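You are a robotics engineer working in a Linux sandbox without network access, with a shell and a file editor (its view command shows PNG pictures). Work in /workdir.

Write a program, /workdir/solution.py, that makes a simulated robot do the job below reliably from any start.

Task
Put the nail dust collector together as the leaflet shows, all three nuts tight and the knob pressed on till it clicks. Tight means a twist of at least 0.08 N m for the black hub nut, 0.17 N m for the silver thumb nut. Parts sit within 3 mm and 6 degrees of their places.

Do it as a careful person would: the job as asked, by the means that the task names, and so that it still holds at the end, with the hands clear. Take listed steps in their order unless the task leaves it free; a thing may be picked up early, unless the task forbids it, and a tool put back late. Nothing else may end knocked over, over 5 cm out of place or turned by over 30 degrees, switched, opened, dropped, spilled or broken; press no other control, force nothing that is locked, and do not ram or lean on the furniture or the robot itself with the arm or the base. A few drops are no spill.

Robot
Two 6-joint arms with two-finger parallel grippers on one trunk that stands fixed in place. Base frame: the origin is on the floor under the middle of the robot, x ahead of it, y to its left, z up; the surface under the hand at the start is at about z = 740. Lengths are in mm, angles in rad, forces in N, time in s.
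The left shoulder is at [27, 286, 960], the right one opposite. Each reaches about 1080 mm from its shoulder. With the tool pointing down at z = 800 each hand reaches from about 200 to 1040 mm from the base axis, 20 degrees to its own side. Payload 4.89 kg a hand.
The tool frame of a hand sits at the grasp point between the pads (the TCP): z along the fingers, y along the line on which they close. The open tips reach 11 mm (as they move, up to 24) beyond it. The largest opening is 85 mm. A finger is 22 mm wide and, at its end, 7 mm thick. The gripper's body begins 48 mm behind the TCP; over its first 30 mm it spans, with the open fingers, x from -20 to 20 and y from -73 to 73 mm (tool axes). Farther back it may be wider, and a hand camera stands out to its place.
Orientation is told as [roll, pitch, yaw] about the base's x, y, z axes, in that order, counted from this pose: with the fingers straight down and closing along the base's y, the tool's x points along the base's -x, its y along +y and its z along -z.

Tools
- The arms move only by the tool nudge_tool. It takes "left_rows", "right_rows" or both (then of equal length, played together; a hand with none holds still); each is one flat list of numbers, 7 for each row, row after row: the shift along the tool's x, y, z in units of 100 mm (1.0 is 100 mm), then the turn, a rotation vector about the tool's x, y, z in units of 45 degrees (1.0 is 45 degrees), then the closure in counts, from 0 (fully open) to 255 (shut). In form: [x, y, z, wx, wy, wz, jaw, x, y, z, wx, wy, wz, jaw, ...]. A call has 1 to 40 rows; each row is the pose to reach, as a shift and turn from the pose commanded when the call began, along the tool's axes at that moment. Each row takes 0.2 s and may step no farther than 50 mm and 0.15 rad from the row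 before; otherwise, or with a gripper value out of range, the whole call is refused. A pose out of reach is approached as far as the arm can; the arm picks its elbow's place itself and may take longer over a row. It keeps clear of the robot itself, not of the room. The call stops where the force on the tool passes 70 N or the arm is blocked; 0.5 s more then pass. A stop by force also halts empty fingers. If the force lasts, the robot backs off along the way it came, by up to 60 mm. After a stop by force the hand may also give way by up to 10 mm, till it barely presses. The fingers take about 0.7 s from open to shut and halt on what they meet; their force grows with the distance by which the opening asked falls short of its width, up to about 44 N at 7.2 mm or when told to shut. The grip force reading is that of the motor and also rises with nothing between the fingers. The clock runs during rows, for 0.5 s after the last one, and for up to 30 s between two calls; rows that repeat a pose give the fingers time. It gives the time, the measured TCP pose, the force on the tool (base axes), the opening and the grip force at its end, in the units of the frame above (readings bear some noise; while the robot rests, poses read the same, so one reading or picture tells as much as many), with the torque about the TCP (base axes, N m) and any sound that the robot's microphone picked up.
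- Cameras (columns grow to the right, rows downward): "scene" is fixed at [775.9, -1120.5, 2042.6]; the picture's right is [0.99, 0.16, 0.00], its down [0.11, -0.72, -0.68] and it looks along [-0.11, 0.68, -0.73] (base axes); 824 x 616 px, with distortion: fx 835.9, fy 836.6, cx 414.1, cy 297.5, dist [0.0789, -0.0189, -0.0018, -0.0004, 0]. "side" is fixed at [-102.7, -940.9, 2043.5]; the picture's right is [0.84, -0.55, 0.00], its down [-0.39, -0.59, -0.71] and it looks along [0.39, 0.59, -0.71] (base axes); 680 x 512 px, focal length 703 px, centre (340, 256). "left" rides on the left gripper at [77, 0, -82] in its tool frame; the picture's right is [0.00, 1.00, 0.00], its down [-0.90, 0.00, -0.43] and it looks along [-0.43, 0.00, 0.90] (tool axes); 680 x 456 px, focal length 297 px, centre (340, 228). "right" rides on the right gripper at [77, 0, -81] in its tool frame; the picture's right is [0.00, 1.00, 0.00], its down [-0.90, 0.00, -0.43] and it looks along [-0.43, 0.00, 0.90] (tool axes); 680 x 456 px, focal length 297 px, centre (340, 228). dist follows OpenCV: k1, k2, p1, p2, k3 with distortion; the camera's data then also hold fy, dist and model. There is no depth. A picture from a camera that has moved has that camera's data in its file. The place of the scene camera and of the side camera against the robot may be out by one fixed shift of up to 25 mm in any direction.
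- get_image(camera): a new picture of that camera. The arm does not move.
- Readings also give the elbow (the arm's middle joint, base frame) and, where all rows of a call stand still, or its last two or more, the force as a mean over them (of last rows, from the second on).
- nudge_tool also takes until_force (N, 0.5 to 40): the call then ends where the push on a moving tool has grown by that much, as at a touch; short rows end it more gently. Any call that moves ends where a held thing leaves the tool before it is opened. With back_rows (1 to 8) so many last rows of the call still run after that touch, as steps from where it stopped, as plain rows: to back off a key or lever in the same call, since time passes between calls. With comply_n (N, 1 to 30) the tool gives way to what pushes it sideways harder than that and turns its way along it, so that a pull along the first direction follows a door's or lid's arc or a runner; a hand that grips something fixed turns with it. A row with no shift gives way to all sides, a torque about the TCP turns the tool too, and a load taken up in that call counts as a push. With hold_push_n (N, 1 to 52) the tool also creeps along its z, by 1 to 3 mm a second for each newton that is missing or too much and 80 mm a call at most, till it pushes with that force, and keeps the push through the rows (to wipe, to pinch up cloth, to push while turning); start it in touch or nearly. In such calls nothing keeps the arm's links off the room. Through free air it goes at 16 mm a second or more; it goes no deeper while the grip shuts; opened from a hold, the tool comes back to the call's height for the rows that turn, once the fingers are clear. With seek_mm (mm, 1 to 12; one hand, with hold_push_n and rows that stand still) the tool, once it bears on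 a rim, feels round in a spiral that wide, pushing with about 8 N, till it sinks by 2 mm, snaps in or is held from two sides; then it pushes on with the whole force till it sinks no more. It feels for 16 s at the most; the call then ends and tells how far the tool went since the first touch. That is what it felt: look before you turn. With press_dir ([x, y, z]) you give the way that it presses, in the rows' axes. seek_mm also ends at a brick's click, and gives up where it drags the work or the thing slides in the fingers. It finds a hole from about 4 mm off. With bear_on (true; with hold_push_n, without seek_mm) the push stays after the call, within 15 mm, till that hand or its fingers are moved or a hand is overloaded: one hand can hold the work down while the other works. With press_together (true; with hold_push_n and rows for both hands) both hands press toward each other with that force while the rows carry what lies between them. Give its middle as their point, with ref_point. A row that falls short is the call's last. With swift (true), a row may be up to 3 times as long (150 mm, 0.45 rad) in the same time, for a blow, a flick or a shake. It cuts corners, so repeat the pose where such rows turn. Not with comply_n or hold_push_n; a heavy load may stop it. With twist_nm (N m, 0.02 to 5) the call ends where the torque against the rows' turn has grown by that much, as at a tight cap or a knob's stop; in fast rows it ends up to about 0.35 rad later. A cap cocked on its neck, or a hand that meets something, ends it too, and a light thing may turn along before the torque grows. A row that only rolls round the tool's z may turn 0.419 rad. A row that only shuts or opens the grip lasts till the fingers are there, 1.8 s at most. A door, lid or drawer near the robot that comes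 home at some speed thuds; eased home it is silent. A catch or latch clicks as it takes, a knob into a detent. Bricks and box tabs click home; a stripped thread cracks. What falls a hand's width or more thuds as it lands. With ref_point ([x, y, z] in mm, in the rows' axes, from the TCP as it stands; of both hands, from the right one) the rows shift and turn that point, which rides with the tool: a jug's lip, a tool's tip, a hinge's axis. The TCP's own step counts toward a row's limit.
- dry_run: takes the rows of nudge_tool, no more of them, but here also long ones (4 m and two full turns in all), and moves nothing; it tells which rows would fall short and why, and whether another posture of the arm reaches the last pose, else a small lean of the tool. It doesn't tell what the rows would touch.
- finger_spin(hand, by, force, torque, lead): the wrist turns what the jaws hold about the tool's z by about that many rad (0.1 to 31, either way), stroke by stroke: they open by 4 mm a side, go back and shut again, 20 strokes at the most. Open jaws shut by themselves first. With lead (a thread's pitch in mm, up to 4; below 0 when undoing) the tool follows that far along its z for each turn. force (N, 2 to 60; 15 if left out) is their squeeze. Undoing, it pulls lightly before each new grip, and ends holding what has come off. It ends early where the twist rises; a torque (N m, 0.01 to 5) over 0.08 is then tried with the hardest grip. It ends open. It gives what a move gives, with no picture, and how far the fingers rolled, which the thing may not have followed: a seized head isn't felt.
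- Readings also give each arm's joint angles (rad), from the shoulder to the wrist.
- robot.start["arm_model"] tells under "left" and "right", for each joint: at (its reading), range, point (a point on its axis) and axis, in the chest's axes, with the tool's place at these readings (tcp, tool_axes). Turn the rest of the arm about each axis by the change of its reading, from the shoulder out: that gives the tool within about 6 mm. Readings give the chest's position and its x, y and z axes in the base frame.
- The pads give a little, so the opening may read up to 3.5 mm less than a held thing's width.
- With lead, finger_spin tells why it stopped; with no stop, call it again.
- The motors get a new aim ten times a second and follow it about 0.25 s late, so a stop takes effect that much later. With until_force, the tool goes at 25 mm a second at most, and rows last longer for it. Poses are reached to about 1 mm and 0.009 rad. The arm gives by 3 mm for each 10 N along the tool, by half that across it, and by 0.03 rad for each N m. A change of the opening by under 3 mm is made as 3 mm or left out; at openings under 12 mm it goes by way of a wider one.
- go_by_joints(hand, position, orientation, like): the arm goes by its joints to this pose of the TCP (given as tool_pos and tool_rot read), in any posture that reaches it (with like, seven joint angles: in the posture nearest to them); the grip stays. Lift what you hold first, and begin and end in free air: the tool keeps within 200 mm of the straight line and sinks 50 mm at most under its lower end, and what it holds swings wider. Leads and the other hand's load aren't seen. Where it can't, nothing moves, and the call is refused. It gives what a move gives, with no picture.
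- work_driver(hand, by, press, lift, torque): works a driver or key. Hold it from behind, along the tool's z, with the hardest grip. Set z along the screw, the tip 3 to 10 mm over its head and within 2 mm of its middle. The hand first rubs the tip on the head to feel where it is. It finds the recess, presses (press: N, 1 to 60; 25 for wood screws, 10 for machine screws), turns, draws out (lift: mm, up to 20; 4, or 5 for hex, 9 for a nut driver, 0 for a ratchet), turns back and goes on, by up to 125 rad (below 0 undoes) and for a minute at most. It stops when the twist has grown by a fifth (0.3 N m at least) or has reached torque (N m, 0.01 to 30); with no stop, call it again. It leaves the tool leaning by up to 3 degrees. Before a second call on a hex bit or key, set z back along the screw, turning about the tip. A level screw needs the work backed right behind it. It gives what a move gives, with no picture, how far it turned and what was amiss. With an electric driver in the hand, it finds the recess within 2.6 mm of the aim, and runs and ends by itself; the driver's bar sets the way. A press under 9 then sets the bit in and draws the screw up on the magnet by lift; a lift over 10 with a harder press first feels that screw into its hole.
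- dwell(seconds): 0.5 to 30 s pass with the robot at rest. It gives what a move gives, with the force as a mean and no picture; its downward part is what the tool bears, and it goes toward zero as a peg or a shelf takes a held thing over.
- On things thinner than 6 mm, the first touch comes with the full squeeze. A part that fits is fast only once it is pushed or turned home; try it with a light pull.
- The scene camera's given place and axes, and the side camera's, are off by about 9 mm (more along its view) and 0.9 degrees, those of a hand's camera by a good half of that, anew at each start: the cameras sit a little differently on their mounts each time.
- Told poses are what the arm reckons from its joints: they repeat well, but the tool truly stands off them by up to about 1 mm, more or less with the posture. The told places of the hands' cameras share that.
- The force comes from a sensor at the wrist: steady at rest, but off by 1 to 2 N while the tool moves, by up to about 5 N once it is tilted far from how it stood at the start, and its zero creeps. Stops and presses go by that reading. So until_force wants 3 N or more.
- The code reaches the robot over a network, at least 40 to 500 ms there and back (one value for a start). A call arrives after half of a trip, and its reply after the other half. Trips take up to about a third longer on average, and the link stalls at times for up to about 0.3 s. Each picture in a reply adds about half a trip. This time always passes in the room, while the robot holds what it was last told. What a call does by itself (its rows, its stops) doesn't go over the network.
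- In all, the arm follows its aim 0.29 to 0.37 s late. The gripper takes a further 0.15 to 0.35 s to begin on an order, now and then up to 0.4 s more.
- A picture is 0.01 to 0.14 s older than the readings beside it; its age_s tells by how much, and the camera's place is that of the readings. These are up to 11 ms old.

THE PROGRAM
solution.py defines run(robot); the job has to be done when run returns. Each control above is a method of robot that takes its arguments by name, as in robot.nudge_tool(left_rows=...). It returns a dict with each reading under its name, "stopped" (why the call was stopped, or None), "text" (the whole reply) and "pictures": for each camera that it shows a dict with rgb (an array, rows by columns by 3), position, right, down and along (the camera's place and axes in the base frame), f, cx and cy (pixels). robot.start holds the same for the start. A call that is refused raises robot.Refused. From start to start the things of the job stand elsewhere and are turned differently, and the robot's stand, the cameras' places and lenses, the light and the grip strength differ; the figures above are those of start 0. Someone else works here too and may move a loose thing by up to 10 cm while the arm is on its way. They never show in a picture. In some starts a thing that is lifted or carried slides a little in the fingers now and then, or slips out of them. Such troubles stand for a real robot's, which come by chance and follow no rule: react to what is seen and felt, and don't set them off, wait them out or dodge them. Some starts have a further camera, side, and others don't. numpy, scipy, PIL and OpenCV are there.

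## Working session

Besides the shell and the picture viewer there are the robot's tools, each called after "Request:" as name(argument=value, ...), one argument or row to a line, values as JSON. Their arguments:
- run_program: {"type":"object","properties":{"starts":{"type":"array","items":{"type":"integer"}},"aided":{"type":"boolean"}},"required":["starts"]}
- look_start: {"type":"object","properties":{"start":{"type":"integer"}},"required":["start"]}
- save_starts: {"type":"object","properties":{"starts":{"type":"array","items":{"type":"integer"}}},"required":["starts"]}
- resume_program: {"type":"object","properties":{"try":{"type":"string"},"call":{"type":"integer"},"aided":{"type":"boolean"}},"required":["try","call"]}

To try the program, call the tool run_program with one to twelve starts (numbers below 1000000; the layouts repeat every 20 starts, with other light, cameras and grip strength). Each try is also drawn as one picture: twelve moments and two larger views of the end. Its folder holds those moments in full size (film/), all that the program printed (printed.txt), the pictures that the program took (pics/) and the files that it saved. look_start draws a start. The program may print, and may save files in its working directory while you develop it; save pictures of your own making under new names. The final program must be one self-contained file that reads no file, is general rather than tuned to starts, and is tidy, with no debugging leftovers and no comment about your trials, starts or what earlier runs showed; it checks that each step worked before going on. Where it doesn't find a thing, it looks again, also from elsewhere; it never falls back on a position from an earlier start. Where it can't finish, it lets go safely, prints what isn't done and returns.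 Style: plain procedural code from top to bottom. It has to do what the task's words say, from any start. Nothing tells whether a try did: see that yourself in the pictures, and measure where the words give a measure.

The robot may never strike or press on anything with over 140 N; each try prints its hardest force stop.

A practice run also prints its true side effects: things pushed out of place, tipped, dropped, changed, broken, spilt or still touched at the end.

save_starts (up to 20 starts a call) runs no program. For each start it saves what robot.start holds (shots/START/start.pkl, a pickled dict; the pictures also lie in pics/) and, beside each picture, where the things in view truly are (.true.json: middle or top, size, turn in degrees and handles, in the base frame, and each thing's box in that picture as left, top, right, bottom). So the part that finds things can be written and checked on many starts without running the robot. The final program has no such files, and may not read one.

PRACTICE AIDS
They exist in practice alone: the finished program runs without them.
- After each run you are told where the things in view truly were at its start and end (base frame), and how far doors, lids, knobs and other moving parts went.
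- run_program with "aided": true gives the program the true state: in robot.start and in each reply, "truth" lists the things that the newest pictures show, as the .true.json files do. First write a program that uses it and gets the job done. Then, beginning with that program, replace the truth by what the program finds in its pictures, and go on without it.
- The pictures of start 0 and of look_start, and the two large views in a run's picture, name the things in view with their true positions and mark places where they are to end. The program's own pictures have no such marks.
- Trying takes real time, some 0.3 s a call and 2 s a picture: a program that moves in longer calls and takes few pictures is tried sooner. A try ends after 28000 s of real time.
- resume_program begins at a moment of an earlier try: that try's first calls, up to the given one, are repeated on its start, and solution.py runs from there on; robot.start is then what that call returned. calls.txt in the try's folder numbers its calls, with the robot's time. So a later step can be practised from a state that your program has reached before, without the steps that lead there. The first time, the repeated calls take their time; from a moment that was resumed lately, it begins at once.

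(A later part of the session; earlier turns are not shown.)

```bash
    camera, along = axes @ CAMERA_PLACE, axes @ CAMERA_AXES[:, 2]
    return within_reach(hand, pose(point - camera + along * (z + camera[2] - point[2]) / along[2], axes))


def within_reach(hand, tool):
    inward = (arms[hand].shoulder - tool[:3, 3]) * [1, 1, 0]
    while stretch(hand, tool) > REACH:
        tool = shifted(tool, 3 * inward / np.linalg.norm(inward))
    return tool


def look_from(hand, tool):
    travel(hand, tool, gap=OPEN)
    return look(hand)


def look_down_on(hand, place):
    """Two pictures between which only the wrist turns: they fix a place against the wrist's own axis."""
    yaws = sorted((-1.0, 1.0), key=lambda yaw: abs(yaw - yaw_of(arms[hand].aim)))
    return [look_from(hand, within_reach(hand, pose([*place[:2], job.table + CLEAR + 12], tool_axes(yaw)))) for yaw in yaws]


def survey(hand, x, y):
    call_on(hand)
    job.surveys[hand, x, y] = look_from(hand, pose([x, y, job.table + 260], tool_axes(0, 0.15)))
    return job.surveys[hand, x, y]


def find_housing():
    for viewpoint in VIEWPOINTS:
        view = survey(*viewpoint)
        for frame, merit in sightings(HOUSING, view, EVERYWHERE, [job.table]):
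            if merit > 0.55:
                job.housing = at_height(frame, job.table)
                return
    raise Trouble("the housing was not found")


def follow_housing(views, hide=None):
    """Measures the housing anew near where it was.  Tells whether it is still there."""
    frame, _ = slide(assembly_edges, spun(job.housing, (-0.02, 0, 0.02), np.zeros(3)), views, patch(6, 1.0), hide=hide)
    frame, support = fit(assembly_edges, frame, views, LEVEL, hide=hide)
    trace("housing", frame, support)
    if support < 0.55:
        return False
    if "filter" in job.fitted:
        frame, s = fit(housing_edges, frame, views, (1, 1, 1, 1e-3, 1e-3, 0.01), (2, 1.5, 1.5), hide)
        trace("housing alone", frame, s)
    job.housing = flat([*frame[:2, 3], job.table], yaw_of(frame))
    return True


def calibrate(hand):
    """Finds how the hand's camera really sits, from four pictures of the bare housing.  Gives the table's height."""
    call_on(hand)
    arm, middle = arms[hand], middle_of(HOUSING, job.housing) + UP * RIM
    views, slopes, offsets = [], [np.diag([0.05] * 3 + [0.3] * 3)], [np.zeros(6)]
    for yaw, pitch, height in ((1.9, 0.1, 150), (0.5, -0.45, 160), (-0.2, 0.2, 140), (-1.3, 0.1, 150)):
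        views.append(look_from(hand, vantage(hand, middle, height, -arm.side * yaw, pitch)))
        tool = told_pose(hand)
        slopes.append(np.c_[tool[:3, :3], np.eye(3)])
        offsets.append(views[-1].told[:3, 3] - apply(tool, CAMERA_PLACE))
    errors = np.linalg.lstsq(np.vstack(slopes), np.concatenate(offsets), rcond=None)[0]
    arm.aim = shifted(arm.aim, errors[3:] - arm.bias)
    arm.camera_place, arm.bias, arm.mount = CAMERA_PLACE + errors[:3], errors[3:], np.eye(4)

    corners, seen = box_corners(*OUTLINE, 13, RIM), []
    for view in views:
        frame, _ = slide(housing_edges, spun(job.housing, np.arange(-2, 3) * 0.02, np.zeros(3)), [view], patch(28, 2.0))
        frame, _ = fit(housing_edges, frame, [view], (8, 8, 8, 0.02, 0.02, 0.03), (8, 6, 5, 4, 3, 2, 1.5))
        seen.append(project(view, apply(frame, corners)))

    def misses(x):
        arm.mount = pose(x[:3], turn(x[3:6]))
        points = apply(job.housing @ flat([x[6], x[7], 0], x[8]), corners)
        return np.r_[np.ravel([project(view, points) - pixels for view, pixels in zip(views, seen)]), x[:3] / 8, x[3:6] / 0.02]

    x = least_squares(misses, np.zeros(9), loss="soft_l1").x
    arm.mount = pose(x[:3], turn(x[3:6]))
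    frame, support = fit(housing_edges, job.housing @ flat([x[6], x[7], 0], x[8]), views, LEVEL, mount=True)
    trace("calibrated " + hand, frame, support)
    if support < 0.8:
        arm.mount = np.eye(4)
        return None
    job.housing = flat([*frame[:2, 3], job.table], yaw_of(frame))
    return frame[2, 3]


def prepare():
    """Finds the housing and sets both cameras right."""
    find_housing()
    for viewpoint in VIEWPOINTS[:2]:
        if viewpoint not in job.surveys:
            survey(*viewpoint)
    heights = {}
    for hand in ["left", "right"] * 3:
        if heights.get(hand) is None:
            heights[hand] = calibrate(hand)
            if heights[hand] is None:
                find_housing()
    if None in heights.values():
        raise Trouble("the cameras could not be set by the housing")
    job.table = float(np.mean(list(heights.values())))
    job.housing = at_height(job.housing, job.table)


def still_loose():
    """The grid points that no fitted nut stands on."""
    wanted = EVERYWHERE.copy()
    for seat in job.taken:
        if seat.part is THUMB_NUT:
            wanted &= apart(AREA, apply(job.housing, seat.place)) > 18
    return wanted


def examine(hand, part, place, dropped):
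    """Looks closely for the part round this place.  Gives its pose and the pictures, or None."""
    call_on(hand)
    views = [look_from(hand, vantage(hand, np.array([*place[:2], job.table + 20]), 160, 0, -0.1))]
    floors = [job.table + BOARD_TOP / 2]
    if dropped and apart(place, middle_of(HOUSING, job.housing)) < 190:
        floors += list(job.table + HOUSING_FLOORS)
    found = sightings(part, views[0], still_loose() & (apart(AREA, place) < 140), floors)
    for floor in floors if dropped else []:
        frame, support = match_upright(part, np.array([*place[:2], floor]), views[0], 36)
        found.append((frame, 0.7 * support * support))
    for f, m in found: trace("sighting", f, m)
    guess, merit = max(found, key=lambda item: item[1] - 0.001 * apart(item[0][:3, 3], place), default=(None, 0))
    if merit < 0.15 or not reaches(hand, guess[:3, 3]):
        return None
    views += look_down_on(hand, guess[:3, 3])
    frame, support = match_any(part, guess, views)
    trace("three views", frame, support)
    if support < 0.7 or tilt_of(frame) > slack(part):
        for yaw in sorted((-1.2, 1.2), key=lambda yaw: abs(yaw - yaw_of(arms[hand].aim))):
            views.append(look_from(hand, vantage(hand, middle_of(part, frame), CLEAR + 18, yaw, -0.3)))
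        frame, support = match_any(part, guess, views)
        trace("five views", frame, support)
    if support < 0.56:
        return None
    if tilt_of(frame) < slack(part):
        frame, s = fit(part.edges, flat(frame[:3, 3], yaw_of(frame)), views[1:3], (3, 3, 1, 1e-3, 1e-3, 0.05), (2, 1.5, 1.5))
        trace("level", frame, s)
        for floor in (job.table, job.table + BOARD_TOP):
            if abs(frame[2, 3] - floor) < 3:
                frame = at_height(frame, floor)
        frame = flat(frame[:3, 3], yaw_of(frame))
    return frame, views


def slack(part):
    """The lean under which a part counts as standing upright."""
    return 0.03 if part.size > 100 else 0.06 if part.period else 0.13


def hand_for(place, seats):
    """The hand for a part at this place: one that also reaches a seat of it, if there is one."""
    hands = sorted(arms, key=lambda hand: (not reaches(hand, place), not reachable(hand, seats), apart(place, arms[hand].shoulder)))
    return hands[0]


def reachable(hand, seats):
    """The seats that this hand reaches, the farthest first."""
    places = {id(seat): apply(job.housing, seat.place) for seat in seats}
    return sorted((seat for seat in seats if reaches(hand, places[id(seat)])), key=lambda seat: -places[id(seat)][0])


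def find(part, seats):
    """Gives the hand that is to take the part, the part's pose, and close pictures of it."""
    if job.left_at is not None:
        hand = hand_for(job.left_at, seats)
        found = examine(hand, part, job.left_at, True)
        if found:
            return (hand, *found)
    for viewpoint in [None] + 2 * sorted(VIEWPOINTS, key=lambda point: (point[0] == "left") != (part.size > 100)):
        wanted, floors = still_loose(), [job.table + BOARD_TOP / 2]
        if viewpoint is None:
            views = list(job.surveys.values())
            for place in job.emptied:
                wanted &= apart(AREA, place) > 20
        else:
            views = [survey(*viewpoint)]
            floors += [] if job.left_at is None else list(job.table + HOUSING_FLOORS)
        guesses = sorted((item for view in views for item in sightings(part, view, wanted, floors)), key=lambda item: -item[1])
        tried = []
        for guess, merit in guesses:
            place = guess[:3, 3]
            trace("guess", guess, merit)
            if merit > 0.22 and len(tried) < 2 and all(apart(place, other) > 30 for other in tried):
                tried.append(place)
                hand = hand_for(place, seats)
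                found = examine(hand, part, place, place[2] > job.table + 15)
                if found:
                    return (hand, *found)
    raise Lost(f"the {part.name} was not found")
E
cat > dev/d_handle.py <<'E'


# ---------------------------------------------------------------- taking and putting down

PITCH_RANGE = (-0.47, 0.9)


def opening(part):
    return part.width + 13


def gripper_points(gap):
    """Points all over the outside of the gripper and its camera, in the tool frame."""
    half, tip = gap / 2, tip_depth(gap)
    layers = [((-12, -6, 0, 6, 12), (half + 1, half + 5, half + 9), (tip, tip - 4)),
              ((-10, 0, 10), (half + 8, half + 15), (tip - 8, tip - 16, tip - 26, tip - 36)),
              ((-16, 0, 16), (half + 15, half + 34), (tip - 42,)),
              ((-22, 22), (0, 30, 60), (-55,)), ((-42, 42), (0, 30), (-90, -120, -150)), ((60, 80, 100), (0, 25), (-70,))]
    return np.array([(x, side * y, z) for xs, ys, zs in layers for x in xs for y in ys for z in zs for side in (-1, 1)], float)


def obstruction(tools, gap, views):
    """For each pose, how many points of the gripper may meet something.

    The housing is known.  Elsewhere, a low point is free if a picture shows bare table or board behind it.
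    """
    points = np.array([apply(tool, gripper_points(gap)) for tool in tools])
    local = apply(inverse(job.housing), points)
    height = points[..., 2] - job.table

    def inside(box):
        return ((local > np.array(box[0::2]) - 1) & (local < np.array(box[1::2]) + 1)).all(-1)

    free = (height > 45) | inside((*OUTLINE, 0, 500))
    for view in views:
        pixels = project(view, points)
        bare = np.maximum(sample(likeness(view, WOOD), pixels), sample(likeness(view, BOARD), pixels) * (height > BOARD_TOP + 0.5))
        free |= (bare > 0.2) & in_sight(view, pixels) & (height > -1)
    for box in BODY + fitted_bulk():
        free &= ~inside(box)
    return (~free).sum(1)


def grip_pose(part, frame, heading=0.0, pitch=0.0, steepest=0.0):
    """The tool's pose on a part.  A leaning hand goes less deep, so that its fingers stay off the table."""
    centre = part.top - part.depth / 2
    beyond = min(part.depth / 2, (centre - 1.5 - 11 * np.sin(steepest)) / np.cos(steepest))
    return frame @ pose((0, 0, centre), tool_axes(heading, pitch)) @ pose((0, 0, beyond - tip_depth(part.width)))


def must_right(part, frame):
    return tilt_of(frame) > (0.55 if part.period else slack(part))


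def plan_grip(hand, part, frame, views):
    """The best pose of the tool on the part, the part's frame for it, and the tool's pitch against the part."""
    options = []
    if must_right(part, frame):
        axis, tilt = frame[:3, 2], tilt_of(frame)
        for bearing in np.arange(4) * np.pi / 4 if tilt > 2.8 else [np.arctan2(axis[1], axis[0])]:
            hinged = pose(middle_of(part, frame), turn(UP * bearing) @ turn([0, tilt, 0])) @ pose((0, 0, -part.top / 2))
            for heading, sign in ((0, 1), (np.pi, -1)):
                for pitch in [*np.linspace(*PITCH_RANGE, 12), np.clip(sign * tilt, *PITCH_RANGE)]:
                    in_hand = pitch - sign * tilt
                    down = np.clip(in_hand, *PITCH_RANGE)
                    left = abs(in_hand - down)
                    tool = grip_pose(part, hinged, heading, in_hand, abs(down) if left < 0.45 else 0.0)
                    options.append((tool, hinged, in_hand, (8 if left > 0.45 else 0) + 3 * left + abs(pitch) + 0.5 * abs(down)))
    else:
        period = part.period or np.pi / 8
        for heading in np.arange(0, 2 * np.pi, period) + (np.pi / 2 if part.size > 100 else 0):
            options.append((grip_pose(part, frame, heading), frame, 0.0, 0.0))
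    blocked = obstruction([option[0] for option in options], opening(part), views)
    costs = [cost + count + abs(yaw_of(tool)) + 1000 * (abs(yaw_of(tool)) > SWING or stretch(hand, tool) > REACH)
             for (tool, _, _, cost), count in zip(options, blocked)]
    best = int(np.argmin(costs))
    trace(f"grip: blocked {list(blocked)} chose {best} in-hand pitch {options[best][2]:.2f}", options[best][0], costs[best])
    return options[best][:3]


def carrying_height(part):
    """The height of the TCP at which a held part, or the fingers alone, clear everything on the table."""
    return job.table + CLEAR + tip_depth(part.width) + max(part.top - part.depth, 4)


def go_down_to(hand, tool, part):
    """Brings the open fingers from above to this pose round a part."""
    travel(hand, within_reach(hand, at_height(tool, job.table + CLEAR + 24)), gap=opening(part))
    move(hand, at_height(tool, max(tool[2, 3], job.table + CLEAR + 16)))
    if lower(hand, tool[2, 3]) and tool_pose(hand)[2, 3] > tool[2, 3] + 2.5:
        raise Trouble(f"the fingers met something on their way to the {part.name}")


def take(hand, part, frame, views):
    """Picks the part up.  From then on job.held tells how it sits in the hand."""
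    tool, frame, pitch = plan_grip(hand, part, frame, views)
    job.left_at = frame[:3, 3]
    go_down_to(hand, tool, part)
    gap = set_gap(hand, SHUT)
    if not -2.5 < gap - part.width < 1.5:
        raise Trouble(f"the fingers shut to {gap} mm on the {part.name}")
    seat = inverse(tool) @ frame
    seat[[0, 2], 3] = (inverse(tool_pose(hand)) @ frame)[[0, 2], 3]
    job.held = Record(hand=hand, part=part, seat=seat, pitch=pitch, home=tool, views=views)
    job.emptied.append(frame[:3, 3])
    move(hand, shifted(arms[hand].aim, UP * 12), step=6)
    move(hand, within_reach(hand, at_height(arms[hand].aim, max(carrying_height(part), arms[hand].aim[2, 3]))), step=25)


def holds(hand, part):
    return reading(hand, "finger_gap") > part.width - 6


def let_go(hand, gap):
    """Opens the fingers and takes the hand straight up, clear of everything."""
    set_gap(hand, gap)
    job.held = None
    rise(hand)


def rise(hand):
    aim = arms[hand].aim
    top = max(aim[2, 3], job.table + CLEAR + 24)
    move(hand, at_height(aim, min(aim[2, 3] + 20, top)), step=10)
    move(hand, within_reach(hand, at_height(aim, top)), step=30)


def put_down(tool):
    """Sets the held part down with the tool at about this pose."""
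    hand, part = job.held.hand, job.held.part
    travel(hand, within_reach(hand, at_height(tool, max(carrying_height(part), tool[2, 3] + 10))), step=25)
    move(hand, at_height(tool, arms[hand].aim[2, 3] - 2))
    lower(hand, tool[2, 3] - 10, 4)
    job.left_at = (tool_pose(hand) @ job.held.seat)[:3, 3]
    let_go(hand, opening(part))


def put_on_table(hands):
    """Stands the held part, as upright as the wrist allows, on bare table that all these hands reach."""
    held = job.held
    views = held.views + list(job.surveys.values())
    bare = np.zeros(AREA.shape[:2])
    for view in views:
        pixels = level_pixels(view, job.table)
        bare = np.maximum(bare, (sample(likeness(view, WOOD), pixels) > 0.1) & in_sight(view, pixels))
    roomy = disc_mean(bare, EVERYWHERE, held.part.size + 28) > 0.97
    roomy &= (AREA[..., 0] > 430) & (AREA[..., 0] < 720) & (apart(AREA, middle_of(HOUSING, job.housing)) > 150 + held.part.size)
    spots = sorted(AREA[::8, ::8][roomy[::8, ::8]], key=lambda spot: apart(spot, held.home[:3, 3]))
    spots = [spot for spot in spots if all(reaches(hand, spot + [25, 0]) for hand in hands)][:60]
    axes = tool_axes(0, np.clip(held.pitch, *PITCH_RANGE))
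    middle = axes @ middle_of(held.part, held.seat)
    tools = [pose([*spot, job.table + held.part.top / 2] - middle, axes) for spot in spots]
    tools = [tool for tool in tools if stretch(held.hand, at_height(tool, carrying_height(held.part))) < REACH]
    if not tools:
        raise Trouble(f"no room was found to stand the {held.part.name}")
    blocked = obstruction([shifted(tool, UP * 5) for tool in tools], opening(held.part), views)
    put_down(tools[int(np.argmin(blocked + 0.05 * np.arange(len(tools))))])


def recover():
    """After a trouble: puts back what is held, and gets the working hand clear."""
    for hand in arms:
        if arms[hand].parked:
            continue
        held = job.held
        if held and holds(hand, held.part):
            rise_with = at_height(arms[hand].aim, max(arms[hand].aim[2, 3], carrying_height(held.part)))
            move(hand, within_reach(hand, rise_with), step=8)
            put_down(held.home)
            continue
        if held:
            job.left_at = tool_pose(hand)[:3, 3]
        let_go(hand, min(OPEN, max(arms[hand].gap, reading(hand, "finger_gap") + 9)))


# ---------------------------------------------------------------- fitting
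# A seat: the part's final place in the housing's frame, the height of its underside as it first meets its
# peg or recess, and the height to which it then slips.  torque: what a nut is tightened to.

def seat_for(part, place, entry, rest, torque=0.0):
    return Record(part=part, place=np.array(place, float), entry=entry, rest=rest, torque=torque)


STEPS = [[seat_for(MOTOR, (0, 0, 8), 13, 8)],
         [seat_for(FAN, (0, 0, 22), 49, 21.5)],
         [seat_for(HUB_NUT, (0, 0, 38), 49, 44, 0.15)],
         [seat_for(FILTER, (0, 0, RIM), STUD_TOP, RIM)],
         [seat_for(GRILLE, (0, 0, 74), STUD_TOP, 74)],
         *[[seat_for(THUMB_NUT, (x, 0, 76), STUD_TOP, 83, 0.26) for x in (-STUD_X, STUD_X)]] * 2,
         [seat_for(KNOB, (*STEM, 53.5), STEM_TOP, 55)],
         [seat_for(PAD, (-24.25, -98.3, 47), RIM, 47)]]
RETRIES = [(0.0, 0.0)] + [(radius * np.cos(a), radius * np.sin(a)) for radius, count in ((0.9, 6), (1.8, 10))
                          for a in np.arange(count) * 2 * np.pi / count]


def seat_pose(seat, z=None):
    """Where the part belongs.  The fan and its nut follow the motor's shaft."""
    place = seat.place + (job.shaft if seat.part in (FAN, HUB_NUT) else 0)
    return job.housing @ pose([*place[:2], seat.place[2] if z is None else z])


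def placing_pose(seat, held, z):
    """The tool's pose that has the held part over its seat at this height, with the wrist turned least."""
    part = seat.part
    tool = seat_pose(seat, z) @ inverse(held)
    if part is KNOB:
        # The fingers shut along the filter's side, for there is no room between it and the knob.
        change = wrap(yaw_of(job.housing) + np.pi / 2, np.pi) - yaw_of(tool)
    else:
        change = (wrap(yaw_of(tool), part.period) if part.period else 0) - yaw_of(tool)
    return seat_pose(seat, z) @ flat((0, 0, 0), change) @ inverse(held)


def check_held(view):
    """Sees how the part sits in the hand by now.  Gives the part of the picture that it hides."""
    held = job.held
    part, tool = held.part, view_tool(view)
    pads = pose((0, 0, tip_depth(part.width) - part.depth / 2))
    angles = np.arange(-4, 5) * min(0.12, 2.5 / part.size)
    shifts = np.array([(x, 0, z) for x in np.arange(-7, 7.1, 1.0) for z in np.arange(-4, 9.1, 1.0)]) @ tool[:3, :3].T
    guess, _ = slide(part.edges, [tool @ pads @ pose(axes=turn([0, a, 0])) @ inverse(pads) @ held.seat for a in angles], [view], shifts)
    same, support = fit(part.edges, tool @ held.seat, [view], (0.3, 0.3, 0.3, 0.003, 0.003, 0.003), (2, 1.5))
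    frame, best = max((fit(part.edges, start, [view], (1.5, 1.5, 1.5, 0.05, 0.05, 0.05)) for start in (tool @ held.seat, guess)),
                      key=lambda item: item[1])
    change = inverse(tool) @ frame
    trace(f"held {held.seat[:3, 3]} same {(inverse(tool) @ same)[:3, 3]} {support:.2f} now {change[:3, 3]} {turn_of(change @ inverse(held.seat)) * 1000}", frame, best)
    if best < 0.45:
        raise Trouble(f"the {part.name} is not in the hand as it was taken")
    moved = np.linalg.norm(middle_of(part, change) - middle_of(part, held.seat))
    leant = np.linalg.norm(np.cross(change[:3, 2], held.seat[:3, 2]))
    if (moved > 1.3 or leant > 0.5 * slack(part)) and best > support + 0.03:
        trace("SLID", change, moved)
        held.seat = change
    half = {"filter": (94, 69), "grille": (94, 69), "pad": (61, 21), "motor": (21, 21)}.get(part.name)
    outline = box_corners(-half[0], half[0], -half[1], half[1], 0, part.top) if half else \
        np.vstack([circle(part.size, z, 12)[:, :3] for z in (0, part.top)])
    return cover(view, [apply(tool @ held.seat, outline)])


def look_at_seat(hand, seat):
    """Measures the housing with the empty hand, the arm posed as it will be for a part that hides it."""
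    call_on(hand)
    if not follow_housing(look_down_on(hand, seat_pose(seat)[:3, 3])):
        raise HousingMoved


def hover(seat, z, step):
    held = job.held
    travel(held.hand, placing_pose(seat, held.seat, z), step=step)
    view = look(held.hand)
    if not holds(held.hand, held.part):
        raise Trouble(f"the {held.part.name} slipped out")
    hide = check_held(view)
    before = job.housing
    if not follow_housing([view], hide):
        raise HousingMoved
    if held.part.size > 100 and apart(job.housing[:3, 3], before[:3, 3]) < 1.5:
        job.housing = before


def insert(seat):
    """Carries the held part to its seat and lowers it till it is in; after a miss it tries close by."""
    held = job.held
    hand, arm = held.hand, arms[held.hand]
    hover(seat, CLEAR + 2, 25)
    if seat.entry < 70:
        hover(seat, seat.entry + 16, 10)
    for x, y in RETRIES:
        above = placing_pose(seat, held.seat, seat.entry + 3)
        above = shifted(above, turn(UP * yaw_of(above)) @ [x, y, 0])
        move(hand, at_height(arm.aim, max(arm.aim[2, 3], above[2, 3])), above, step=8)
        bottom = above[2, 3] - 3 - (seat.entry - seat.rest)
        for force in (5, 10, 15):
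            free = reading(hand, "ft_force")
            lower(hand, bottom - 4, force, 3.0)
            left = tool_pose(hand)[2, 3] - bottom
            trace(f"try {x:.1f} {y:.1f} left {left:.1f} of {seat.entry - seat.rest} F {reading(hand, 'ft_force') - free}", inverse(job.housing) @ tool_pose(hand) @ held.seat, 0)
            if not holds(hand, held.part):
                raise Trouble(f"the {held.part.name} slipped out")
            if -3 < left < min(3, (seat.entry - seat.rest) / 2):
                return
            if not 0 < left < seat.entry - seat.rest - 3:
                break
    raise Trouble(f"the {held.part.name} would not go in")


def wrist(hand, steps, **options):
    """Runs rows, each a sink (mm), a roll (rad) and a gap, counted from the pose at the start.  Tells if a twist ended it."""
    arm = arms[hand]
    rows = [float(x) for sink, roll, gap in steps for x in (0, 0, sink / 100, 0, 0, roll / (np.pi / 4), counts(gap))]
    sink, roll, arm.gap = steps[-1]
    arm.aim = arm.aim @ flat((0, 0, sink), roll)
    stopped = send("nudge_tool", **{f"{hand}_rows": rows}, **options)["stopped"]
    if stopped:
        arm.aim = tool_pose(hand)
        if "torque grew" not in stopped:
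            raise Trouble(stopped)
    return bool(stopped)


def rolls(hand, yaw, step):
    angle = yaw_of(arms[hand].aim) - yaw
    count = int(abs(angle) / step) + 1
    return [angle * (k + 1) / count for k in range(count)]


def grip_again(hand, part, sink, yaw, gap):
    """Opens, follows the nut down, turns back to this heading and shuts to this gap."""
    wide, angles = part.width + 9, rolls(hand, yaw, 0.41)
    wrist(hand, [(0, 0, wide), (sink, 0, wide), *[(sink, angle, wide) for angle in angles], (sink, angles[-1], gap)])


def tighten(hand, seat):
    """Turns the nut on in small steps while reading the twist.  Tells whether it is tight."""
    grip_again(hand, seat.part, 0, 1.0, seat.part.width + 9)
    zero, most = reading(hand, "wrist_torque")[2], 0.0
    set_gap(hand, SHUT)
    for count in range(36):
        wrist(hand, [(0, 0.06, SHUT)])
        most = max(most, reading(hand, "wrist_torque")[2] - zero)
        if most > seat.torque or (count > 4 and most < 0.06):
            break
    trace(f"tighten {count} steps", tool_pose(hand), most)
    return most > seat.torque


def screw(hand, seat):
    """Runs the nut down its thread, whose pitch is 1 mm, stroke by stroke, and tightens it."""
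    part, turns, sink = seat.part, 0.0, 0.0
    set_gap(hand, part.width + 9)
    move(hand, grip_pose(part, flat(seat_pose(seat, seat.rest)[:3, 3], yaw_of(arms[hand].aim))), step=3)
    for _ in range(16):
        grip_again(hand, part, sink, SWING, part.width - 3)
        if reading(hand, "finger_gap") < part.width - 2.2:
            raise Trouble(f"the {part.name} is not on its thread")
        gap = arms[hand].gap
        stopped = wrist(hand, [(0, angle, gap) for angle in rolls(hand, -SWING, 0.41 if turns < 4.6 else 0.25)], twist_nm=0.1)
        stroke = (SWING - yaw_of(arms[hand].aim)) / (2 * np.pi)
        turns += stroke
        trace(f"turns {turns:.2f}", tool_pose(hand), stopped)
        sink = stroke if turns < seat.rest - seat.place[2] + 0.5 else 0.0
        if stopped and tighten(hand, seat):
            return
    raise Trouble(f"the {part.name} did not get tight")


def press_home(hand, seat):
    """Presses on the knob with the shut finger tips till it clicks, yielding to what pushes sideways."""
    arm = arms[hand]
    set_gap(hand, KNOB.width + 9)
    top = pose(apply(seat_pose(seat, seat.rest), (0, 0, KNOB.top + tip_depth(0))), arm.aim[:3, :3])
    move(hand, at_height(arm.aim, top[2, 3] + 6), shifted(top, UP * 6), step=8)
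    set_gap(hand, SHUT)
    zero, push = reading(hand, "ft_force"), np.zeros(3)
    lower(hand, top[2, 3] - 4, 4, 3.0)
    for _ in range(20):
        if "snap" in job.heard or push[2] > 50:
            break
        move(hand, shifted(arm.aim, [0.15 * push[0], 0.15 * push[1], -2.5]))
        push = reading(hand, "ft_force") - zero
    move(hand, shifted(top, UP * 10), step=5)
    if "snap" not in job.heard and push[2] < 50:
        raise Trouble("the knob did not click")


def on_seat(seat, frame, highest):
    """Whether a part at this pose is in its seat, its underside no higher than given."""
    part = seat.part
    local = inverse(seat_pose(seat)) @ frame
    turned = abs(wrap(yaw_of(local), part.period)) if part.period else 0.0
    return (np.hypot(*local[:2, 3]) < 2.8 and -3.5 < local[2, 3] < highest - seat.place[2] + 3
            and tilt_of(local) < max(0.09, slack(part)) and turned < 0.09)


def confirm(hand, seat):
    """Looks whether the part sits as it should."""
    part = seat.part
    views = look_down_on(hand, seat_pose(seat)[:3, 3])
    job.fitted.append(part.name)
    found = follow_housing(views)
    job.fitted.pop()
    frame, support = fit(part.edges, seat_pose(seat), views, (3, 3, 3, 0.03, 0.03, 0.05), (5, 4, 3, 2, 1.5, 1.5))
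    trace("confirm", inverse(job.housing) @ frame, support)
    if not found:
        raise HousingMoved
    if support < 0.5 or not on_seat(seat, frame, seat.place[2]):
        raise Trouble(f"the {part.name} is not seen in its place")
    if part in (MOTOR, FAN):
        job.shaft = (inverse(job.housing) @ frame)[:3, 3] * [1, 1, 0]


def try_to_fit(part, seats):
    """One go at a step.  Gives the seat once the part is fitted there, or None if it was only stood elsewhere."""
    if part.size > 100 and job.left_at is None:
        look_at_seat("left" if reachable("left", seats) else "right", seats[0])
    hand, frame, views = find(part, seats)
    in_reach = reachable(hand, seats)
    seat = next((seat for seat in in_reach if on_seat(seat, frame, seat.rest)), None)
    if seat is None:
        job.heard = ""
        take(hand, part, frame, views)
        if must_right(part, frame) or not in_reach:
            put_on_table([hand] if in_reach else list(arms))
            return None
        seat = in_reach[0]
        insert(seat)
        job.held, job.left_at = None, seat_pose(seat)[:3, 3]
    elif seat.torque or part is KNOB:
        held = inverse(grip_pose(part, np.eye(4)))
        go_down_to(hand, placing_pose(seat, held, frame[2, 3] - job.table), part)
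    if seat.torque:
        screw(hand, seat)
    if part is KNOB:
        press_home(hand, seat)
    let_go(hand, part.width + (5 if part is PAD else 10))
    confirm(hand, seat)
    return seat


def fit_part(seats):
    """Does one step of the leaflet, with fresh goes after a slip or a miss."""
    seats = [seat for seat in seats if not any(seat is other for other in job.taken)]
    part, job.left_at, reason = seats[0].part, None, None
    for _ in range(9):
        try:
            seat = try_to_fit(part, seats)
        except Lost:
            raise
        except (Trouble, job.robot.Refused) as trouble:
            print(f"{part.name}: {trouble}")
            reason = trouble
            recover()
            if isinstance(trouble, HousingMoved):
                find_housing()
            continue
        if seat:
            job.fitted.append(part.name)
            job.taken.append(seat)
            print(f"{part.name}: fitted")
            return
    raise Trouble(f"the {part.name} could not be fitted: {reason}")


def run(robot):
    job.robot, job.reply, job.heard = robot, robot.start, ""
    job.table, job.housing, job.shaft = 740.0, None, np.zeros(3)
    job.surveys, job.fitted, job.taken, job.emptied = {}, [], [], []
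    job.held = job.left_at = None
    for hand, side in (("left", 1), ("right", -1)):
        shoulder = np.add(robot.start["chest position"], robot.start["arm_model"][hand]["point"][0])
        arms[hand] = Record(side=side, shoulder=shoulder, aim=told_pose(hand), gap=OPEN, parked=False, balance=None,
                            bias=np.zeros(3), mount=np.eye(4), camera_place=CAMERA_PLACE)
    try:
        prepare()
        for seats in STEPS:
            fit_part(seats)
        print("The dust collector is put together.")
    except (Trouble, robot.Refused) as trouble:
        print(f"Stopped: {trouble}.  Not done: " + ", ".join(seats[0].part.name for seats in STEPS[len(job.taken):]))
    try:
        recover()
        for hand in arms:
            if not arms[hand].parked:
                park(hand)
    except (Trouble, robot.Refused) as trouble:
        print(f"The hands could not be taken clear: {trouble}")
E
python3 - <<'E'
s=open('/workdir/dev/a_core.py').read()
s=s.replace('''    """A step that could not be done."""
''','''    """A go at a step that went wrong."""


class HousingMoved(Trouble):
    def __str__(self):
        return "the housing is not where it was"


class Lost(Trouble):
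    """A part that no picture shows."""
''')
open('/workdir/dev/a_core.py','w').write(s)
E
cat > dev/z_log.py <<'E'


# ---- dev logging
import pickle, time, os, traceback, builtins
np.set_printoptions(precision=2, suppress=True, linewidth=220, legacy='1.25')
DEV = Record(n=0, t0=time.time())
_log = open('log.txt', 'w')
def note(*a): builtins.print(*a, file=_log, flush=True)
def print(*a): note('PRINT', *a); builtins.print(f"#{DEV.n} t{job.reply['clock']:.0f}", *a)
def show(T):
    return f"{T[:3,3]} yaw {np.degrees(yaw_of(T)):.1f} tilt {np.degrees(np.arccos(np.clip(T[2,2],-1,1))):.1f}"
def trace(what, T, s): note(what, show(T), f'{s:.2f}')
def state():
    j = {k: v for k, v in vars(job).items() if k in ('table', 'housing', 'shaft', 'fitted', 'emptied', 'left_at', 'heard')}
    j['taken'] = [(s.part.name, tuple(s.place)) for s in job.taken]; j['surveys'] = {k: v.n for k, v in job.surveys.items()}
    j['held'] = job.held and dict(vars(job.held), part=job.held.part.name, views=[v.n for v in job.held.views])
    return dict(job=j, arms={h: dict(vars(a)) for h, a in arms.items()})
_send = send
def send(control, **arguments):
    r = _send(control, **arguments); DEV.n += 1
    h = 'left' if 'left_rows' in arguments else 'right'
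    opts = ' '.join(f'{k}={v}' if not k.endswith('_rows') else f'{len(v)//7}r' for k, v in arguments.items())
    known = ('clock', 'left_', 'right_', 'left joints', 'right joints', 'chest ')
    extra = [l for l in r['text'].split('\n') if not l.startswith(known)]
    T = tool_pose(h); e = T[:3, 3] - arms[h].aim[:3, 3]
    note(f"  #{DEV.n} t{r['clock']} {h[0]} {opts} p{T[:3,3].round(1)} y{np.degrees(yaw_of(T)):.0f} e{e.round(1)} F{r[h+'_ft_force']} Mz{r[h+'_wrist_torque'][2]} g{r[h+'_finger_gap']}/{r[h+'_finger_force']}", *extra)
    return r
def look(hand):
    r = job.robot.get_image(camera=hand); shot = r['pictures'][hand]; gap = float(reading(hand, 'finger_gap'))
    v = make_view(hand, shot, gap); DEV.n += 1; v.n = DEV.n
    ok, png = cv2.imencode('.png', np.asarray(shot['rgb'])[:, :, ::-1], [cv2.IMWRITE_PNG_COMPRESSION, 1])
    pickle.dump(dict(hand=hand, shot=dict(shot, rgb=png), gap=gap, truth=r.get('truth'), **state()), open(f'v{DEV.n:03d}.pkl', 'wb'))
    note(f"  #{DEV.n} look {hand}")
    return v
_fit_part = fit_part
def fit_part(seats):
    note('STEP', seats[0].part.name, DEV.n); pickle.dump(state(), open(f's{DEV.n:03d}.pkl', 'wb')); return _fit_part(seats)
_run = run
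def run(robot):
    try: _run(robot)
    except Exception: print(traceback.format_exc())
    print('real', round(time.time() - DEV.t0), 'cpu', round(time.process_time()))
E
cat > dev/build.sh <<'E'
#!/bin/bash
cd /workdir; cat dev/a_core.py dev/b_find.py dev/c_look.py dev/d_handle.py dev/z_log.py $@ > solution.py; python3 -c "import ast;ast.parse(open('solution.py').read())"; wc -l solution.py
E
cat > dev/off.py <<'E'
import pickle,json,sys,glob,time,os,re
for f in sorted(glob.glob('/workdir/dev/[a-y]_*.py')): exec(compile(open(f).read(),f,'exec'))
sys.path.insert(0,'/workdir/dev')
from mont import mont
np.set_printoptions(precision=2, suppress=True, linewidth=220, legacy='1.25')
cv2.setNumThreads(1)
PARTS={p.name:p for p in (HOUSING,MOTOR,FAN,HUB_NUT,FILTER,GRILLE,THUMB_NUT,KNOB,PAD)}
NAMES={'collector housing':HOUSING,'fan motor':MOTOR,'fan wheel':FAN,'black hub nut':HUB_NUT,'pleated filter':FILTER,'grille':GRILLE,'silver thumb nut':THUMB_NUT,'speed knob':KNOB,'wrist pad':PAD}
def reset():
    job.fitted=[];job.taken=[];job.table=740.;job.surveys={};job.shaft=np.zeros(3);job.emptied=[];job.left_at=job.held=job.housing=None
    for h,s in (('left',1),('right',-1)): arms[h]=Record(bias=np.zeros(3),gap=OPEN,mount=np.eye(4),camera_place=CAMERA_PLACE,aim=np.eye(4),balance=None,side=s,shoulder=np.array([60,420.*s,960]))
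reset()
def show(T): return f"{T[:3,3]} yaw {np.degrees(yaw_of(T)):.1f} tilt {np.degrees(np.arccos(np.clip(T[2,2],-1,1))):.1f}"
def trace(what,T,s): print(what,show(T),f'{s:.2f}')
def rundir(run): return run if os.path.isdir(run) else sorted(glob.glob(f'/workdir/runs/*{run}'))[-1]
def load(run,n,state=True):
    d=pickle.load(open(f'{rundir(run)}/v{n:03d}.pkl','rb'))
    if state:
        reset()
        for h,a in d['arms'].items(): vars(arms[h]).update(a)
        j=dict(d.get('job') or dict(fitted=d['fitted']))
        j['taken']=[Record(part=PARTS[n_],place=np.array(p)) for n_,p in j.get('taken',[])]; j['surveys']={}
        if j.get('held'): j['held']=Record(**dict(j['held'],part=PARTS[j['held']['part']]))
        vars(job).update(j)
    shot=dict(d['shot'],rgb=cv2.imdecode(d['shot']['rgb'],1)[:,:,::-1])
    v=make_view(d['hand'],shot,d['gap']); v.raw=shot['rgb']; v.d=d; v.n=n; return v
def overlay(v,items,zoom=3,pad=30,crop=True,gain=1.0,hide=None):
    im=cv2.resize(np.clip(v.raw[:,:,::-1]*gain,0,255).astype(np.uint8),None,fx=zoom,fy=zoom,interpolation=cv2.INTER_CUBIC); allp=[]
    for model,T in items:
        pts,px,nr,sh=seen_edges(model,T,v,hide)
        if len(px)<2: continue
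        o,c=find_edges(v,px,nr,sh,2)
        for p,oo,cc in zip(px,o,c):
            q=(p+.5)*zoom-.5; cv2.circle(im,(int(q[0]*16),int(q[1]*16)),int(16*max(1,zoom/3)),(0,255,0) if abs(oo)<.9 and cc>4 else (0,0,255),-1,16,4)
        allp.append(px)
    if crop and allp:
        a=np.vstack(allp); lo=np.maximum(a.min(0)-pad,0)*zoom; hi=(a.max(0)+pad)*zoom
        im=im[int(lo[1]):int(hi[1]),int(lo[0]):int(hi[0])]
    return np.ascontiguousarray(im[::-1,::-1])
def logviews(run):
    out=[];tag='survey';k=0
    for l in open(f'{rundir(run)}/log.txt'):
        if l.startswith('CLOSE'): tag=l.strip()[6:];k=0
        elif l.startswith('calib'): tag='calib'
        elif ' look ' in l:
            n=int(l.split()[0][1:]); out.append((n,tag,k)); k+=1
    return out
E
cat > dev/t9.py <<'E'
exec(open('/workdir/dev/off.py').read())
for run in sorted(os.listdir('/workdir/runs')):
    if not run.startswith('007'): continue
    L=logviews(run); load(run,L[-1][0]); job.housing=arms['right'].housing
    for n,_,_ in L[:2]: v=load(run,n,False); likeness(v,WOOD); job.surveys[n]=v
    for i,(n,tag,k) in enumerate(L):
        if '[' in tag and k==2 and 'grille' not in tag:
            V=[load(run,x[0],False) for x in L[i-2:i+1]]; part=NAMES[tag[:tag.index('[')-1]]; c=np.array(eval(tag[tag.index('['):tag.index(']')+1]))
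            S=sorted(sightings(part,V[0],apart(AREA,c)<140,[744]),key=lambda s:-s[1]+.001*apart(s[0][:3,3],c))
            t0=time.time(); T,s=match_any(part,S[0][0],V); t0=time.time()-t0
            print(run[-2:],part.name,'true tilt',tag.split()[-1],'merits',[round(float(x[1]),2) for x in S],'tilt %.1f'%np.degrees(tilt_of(T)),'err',middle_of(part,T)-c,'sup %.2f'%s,'t %.1f'%t0)
            if tilt_of(T)<slack(part): T=flat(T[:3,3],yaw_of(T))
            tool,fr,pitch=plan_grip('right',part,T,V)
            if must_right(part,T):
                job.held=Record(hand='right',part=part,seat=inverse(tool)@fr,pitch=pitch,home=tool,views=V)
                put_down=lambda t:print('   put',show(t),'part',show(t@job.held.seat),'low finger pick %.1f place %.1f'%(apply(tool,gripper_points(part.width))[:,2].min(),apply(t,gripper_points(part.width))[:,2].min()))
                put_on_table(['right'])
E
bash dev/build.sh; python3 dev/t9.py 2>&1 | cut -c1-260
```

```text
1410 solution.py
20 pad true tilt 0 merits [0.93] tilt 1.1 err [0.18 0.01 0.46] sup 0.91 t 0.4
grip: blocked [1, 1] chose 0 in-hand pitch 0.00 [ 732.88 -165.06  790.95] yaw 89.9 tilt 180.0 2.57
24 thumb nut true tilt 0 merits [0.81, 0.58, 0.23, 0.12] tilt 3.3 err [77.91  0.    0.52] sup 0.72 t 0.4
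grip: blocked [0, 0, 0, 0, 1, 0, 0, 0, 0, 0, 0, 0, 1, 0, 0, 0] chose 0 in-hand pitch 0.00 [ 799.72 -170.35  776.81] yaw -0.5 tilt 180.0 0.01
24 pad true tilt 9 merits [0.85] tilt 7.2 err [ 0.4  -0.92 -1.14] sup 0.86 t 0.5
grip: blocked [0, 0] chose 0 in-hand pitch 0.00 [874.7  -76.01 788.14] yaw 66.5 tilt 172.8 1001.16
25 hub nut true tilt 90 merits [0.24] tilt 88.0 err [-0.41 -0.31  0.96] sup 0.80 t 0.4
grip: blocked [0, 0, 0, 0, 0, 0, 0, 0, 0, 0, 0, 0, 0, 0, 0, 0, 0, 0, 0, 0, 0, 0, 0, 1, 1, 0] chose 13 in-hand pitch 1.07 [ 545.39 -318.18  774.52] yaw 85.0 tilt 153.1 2.90
   put [ 587.33 -336.    764.64] yaw -0.0 tilt 128.4 part [ 569.08 -336.    740.09] yaw -180.0 tilt 9.5 low finger pick 748.2 place 740.7
25 thumb nut true tilt 0 merits [0.58, 0.15] tilt 3.6 err [-0.5  -0.07  0.56] sup 0.72 t 0.4
grip: blocked [0, 0, 0, 0, 0, 0, 0, 0, 0, 0, 0, 0, 0, 0, 0, 0] chose 0 in-hand pitch 0.00 [ 736.12 -345.28  768.86] yaw 0.0 tilt 180.0 0.00
25 knob true tilt 26 merits [0.46] tilt 24.2 err [ 0.37 -0.54  0.84] sup 0.93 t 0.4
grip: blocked [3, 3, 0, 0, 0, 0, 0, 0, 0, 0, 0, 0, 0, 0, 0, 0, 0, 0, 0, 0, 0, 0, 3, 3, 0, 0] chose 4 in-hand pitch -0.39 [ 615.44 -300.27  774.26] yaw -87.6 tilt 178.4 1.76
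   put [ 577.19 -336.    767.83] yaw -0.0 tilt 157.4 part [ 584. -336.  740.] yaw 0.0 tilt 0.0 low finger pick 750.7 place 741.8
27 pad true tilt 0 merits [0.99] tilt 0.6 err [-1.12  0.06  0.26] sup 0.88 t 0.5
grip: blocked [0, 0] chose 0 in-hand pitch 0.00 [ 801.72 -163.85  790.75] yaw 81.1 tilt 180.0 1.42
28 hub nut true tilt 51 merits [0.31] tilt 46.1 err [1.1  0.83 0.59] sup 0.77 t 0.4
grip: blocked [12, 6, 6, 0, 0, 0, 0, 0, 0, 0, 0, 0, 0, 0, 0, 0, 0, 0, 0, 0, 0, 0, 6, 6, 6, 0] chose 17 in-hand pitch 0.83 [ 635.1  -307.28  776.68] yaw 90.1 tilt 178.4 2.02
   put [ 682.02 -336.    765.39] yaw -0.0 tilt 132.3 part [ 664. -336.  740.] yaw -180.0 tilt 0.0 low finger pick 752.9 place 740.8
28 pad true tilt 8 merits [0.77] tilt 8.2 err [-0.2   1.34 -0.21] sup 0.96 t 0.4
grip: blocked [1, 1] chose 1 in-hand pitch 0.00 [ 877.57 -151.51  789.  ] yaw -62.5 tilt 171.8 2.09
30 fan true tilt 0 merits [0.81] tilt 2.3 err [ 0.33 -0.31 -0.07] sup 0.93 t 0.2
grip: blocked [52, 53, 51, 50, 57, 63, 52, 55, 52, 53, 51, 50, 57, 63, 52, 55] chose 3 in-hand pitch 0.00 [ 700.15 -150.58  781.84] yaw 67.4 tilt 180.0 51.18
30 pad true tilt 8 merits [0.59] tilt 8.8 err [-0.22  0.01 -0.95] sup 0.98 t 0.4
grip: blocked [0, 0] chose 0 in-hand pitch 0.00 [ 826.81 -120.14  788.22] yaw 61.9 tilt 171.2 1.08
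31 hub nut true tilt 90 merits [0.34, 0.11] tilt 88.5 err [-1.01 -0.33 -0.6 ] sup 0.84 t 0.4
grip: blocked [3, 0, 0, 0, 0, 0, 0, 0, 0, 0, 0, 0, 0, 0, 0, 0, 0, 1, 0, 0, 0, 0, 0, 0, 0, 0] chose 13 in-hand pitch 1.07 [ 611.56 -317.17  772.94] yaw 84.1 tilt 153.1 2.91
   put [ 651.31 -336.    764.63] yaw -0.0 tilt 128.4 part [ 633.13 -336.    740.1 ] yaw -180.0 tilt 10.0 low finger pick 746.6 place 740.7
31 thumb nut true tilt 0 merits [0.8, 0.81, 0.14, 0.09] tilt 4.0 err [-0.91 -0.07 -0.48] sup 0.78 t 0.4
grip: blocked [0, 0, 0, 0, 0, 0, 0, 0, 0, 0, 0, 0, 0, 0, 0, 0] chose 0 in-hand pitch 0.00 [ 598.62 -242.96  775.82] yaw 0.4 tilt 180.0 0.01
32 thumb nut true tilt 0 merits [0.54, 0.51] tilt 3.1 err [ 0.11  0.47 -0.29] sup 0.75 t 0.4
grip: blocked [0, 0, 0, 0, 0, 0, 0, 0, 0, 0, 0, 0, 0, 0, 0, 0] chose 0 in-hand pitch 0.00 [ 778.23 -336.89  767.99] yaw -0.3 tilt 180.0 0.01
35 hub nut true tilt 0 merits [0.65] tilt 1.7 err [ 0.05 -1.03  1.03] sup 0.78 t 0.4
grip: blocked [15, 15, 11, 6, 6, 6, 11, 15, 15, 15, 11, 6, 6, 6, 11, 15] chose 13 in-hand pitch 0.00 [ 552.07 -303.23  768.94] yaw -67.2 tilt 180.0 7.17
35 pad true tilt 14 merits [0.53] tilt 14.3 err [-1.07 -1.47 -0.05] sup 0.98 t 0.4
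grip: blocked [0, 0] chose 0 in-hand pitch 0.00 [ 770.46 -145.72  789.61] yaw 75.8 tilt 165.7 1.32
37 fan true tilt 0 merits [0.91] tilt 2.2 err [0.51 0.34 0.31] sup 0.93 t 0.2
grip: blocked [54, 55, 54, 61, 61, 61, 66, 57, 54, 55, 54, 61, 61, 61, 66, 57] chose 0 in-hand pitch 0.00 [ 639.27 -111.86  782.22] yaw -0.3 tilt 180.0 54.00
37 pad true tilt 14 merits [0.79] tilt 13.3 err [-0.09  0.06  0.35] sup 0.94 t 0.5
grip: blocked [10, 10] chose 1 in-hand pitch 0.00 [ 781.01 -154.01  787.12] yaw -88.1 tilt 166.7 11.54
38 thumb nut true tilt 0 merits [0.64, 0.61, 0.17] tilt 2.2 err [-0.72  0.01 -0.06] sup 0.79 t 0.5
grip: blocked [0, 0, 0, 0, 0, 0, 0, 0, 0, 0, 0, 0, 0, 0, 0, 0] chose 0 in-hand pitch 0.00 [ 721.05 -324.86  776.22] yaw -0.4 tilt 180.0 0.01
38 knob true tilt 23 merits [0.61] tilt 22.6 err [-0.98  0.13 -0.21] sup 0.92 t 0.4
grip: blocked [0, 3, 0, 0, 0, 0, 0, 0, 0, 0, 0, 0, 0, 0, 0, 0, 0, 0, 0, 0, 0, 0, 0, 0, 2, 0] chose 4 in-hand pitch -0.37 [ 626.08 -351.53  773.25] yaw -88.0 tilt 178.4 1.75
   put [ 625.65 -400.    768.02] yaw -0.0 tilt 159.0 part [ 632. -400.  740.] yaw 0.0 tilt 0.0 low finger pick 749.7 place 742.1
39 thumb nut true tilt 0 merits [0.77, 0.67, 0.19, 0.11] tilt 3.4 err [ 0.49 -0.07  0.59] sup 0.81 t 0.4
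grip: blocked [0, 0, 0, 0, 0, 0, 0, 0, 0, 0, 0, 0, 0, 0, 0, 0] chose 0 in-hand pitch 0.00 [ 762.12 -324.9   776.88] yaw -0.0 tilt 180.0 0.00
39 knob true tilt 26 merits [0.62] tilt 23.4 err [ 1.21  0.11 -0.02] sup 0.93 t 0.4
grip: blocked [3, 3, 0, 0, 0, 0, 0, 0, 0, 0, 0, 0, 0, 0, 0, 0, 0, 0, 0, 0, 0, 0, 3, 3, 3, 0] chose 4 in-hand pitch -0.38 [ 575.29 -350.58  773.42] yaw -87.4 tilt 178.4 1.74
   put [ 561.43 -400.    767.93] yaw -0.0 tilt 158.2 part [ 568. -400.  740.] yaw -0.0 tilt 0.0 low finger pick 749.9 place 741.9
```

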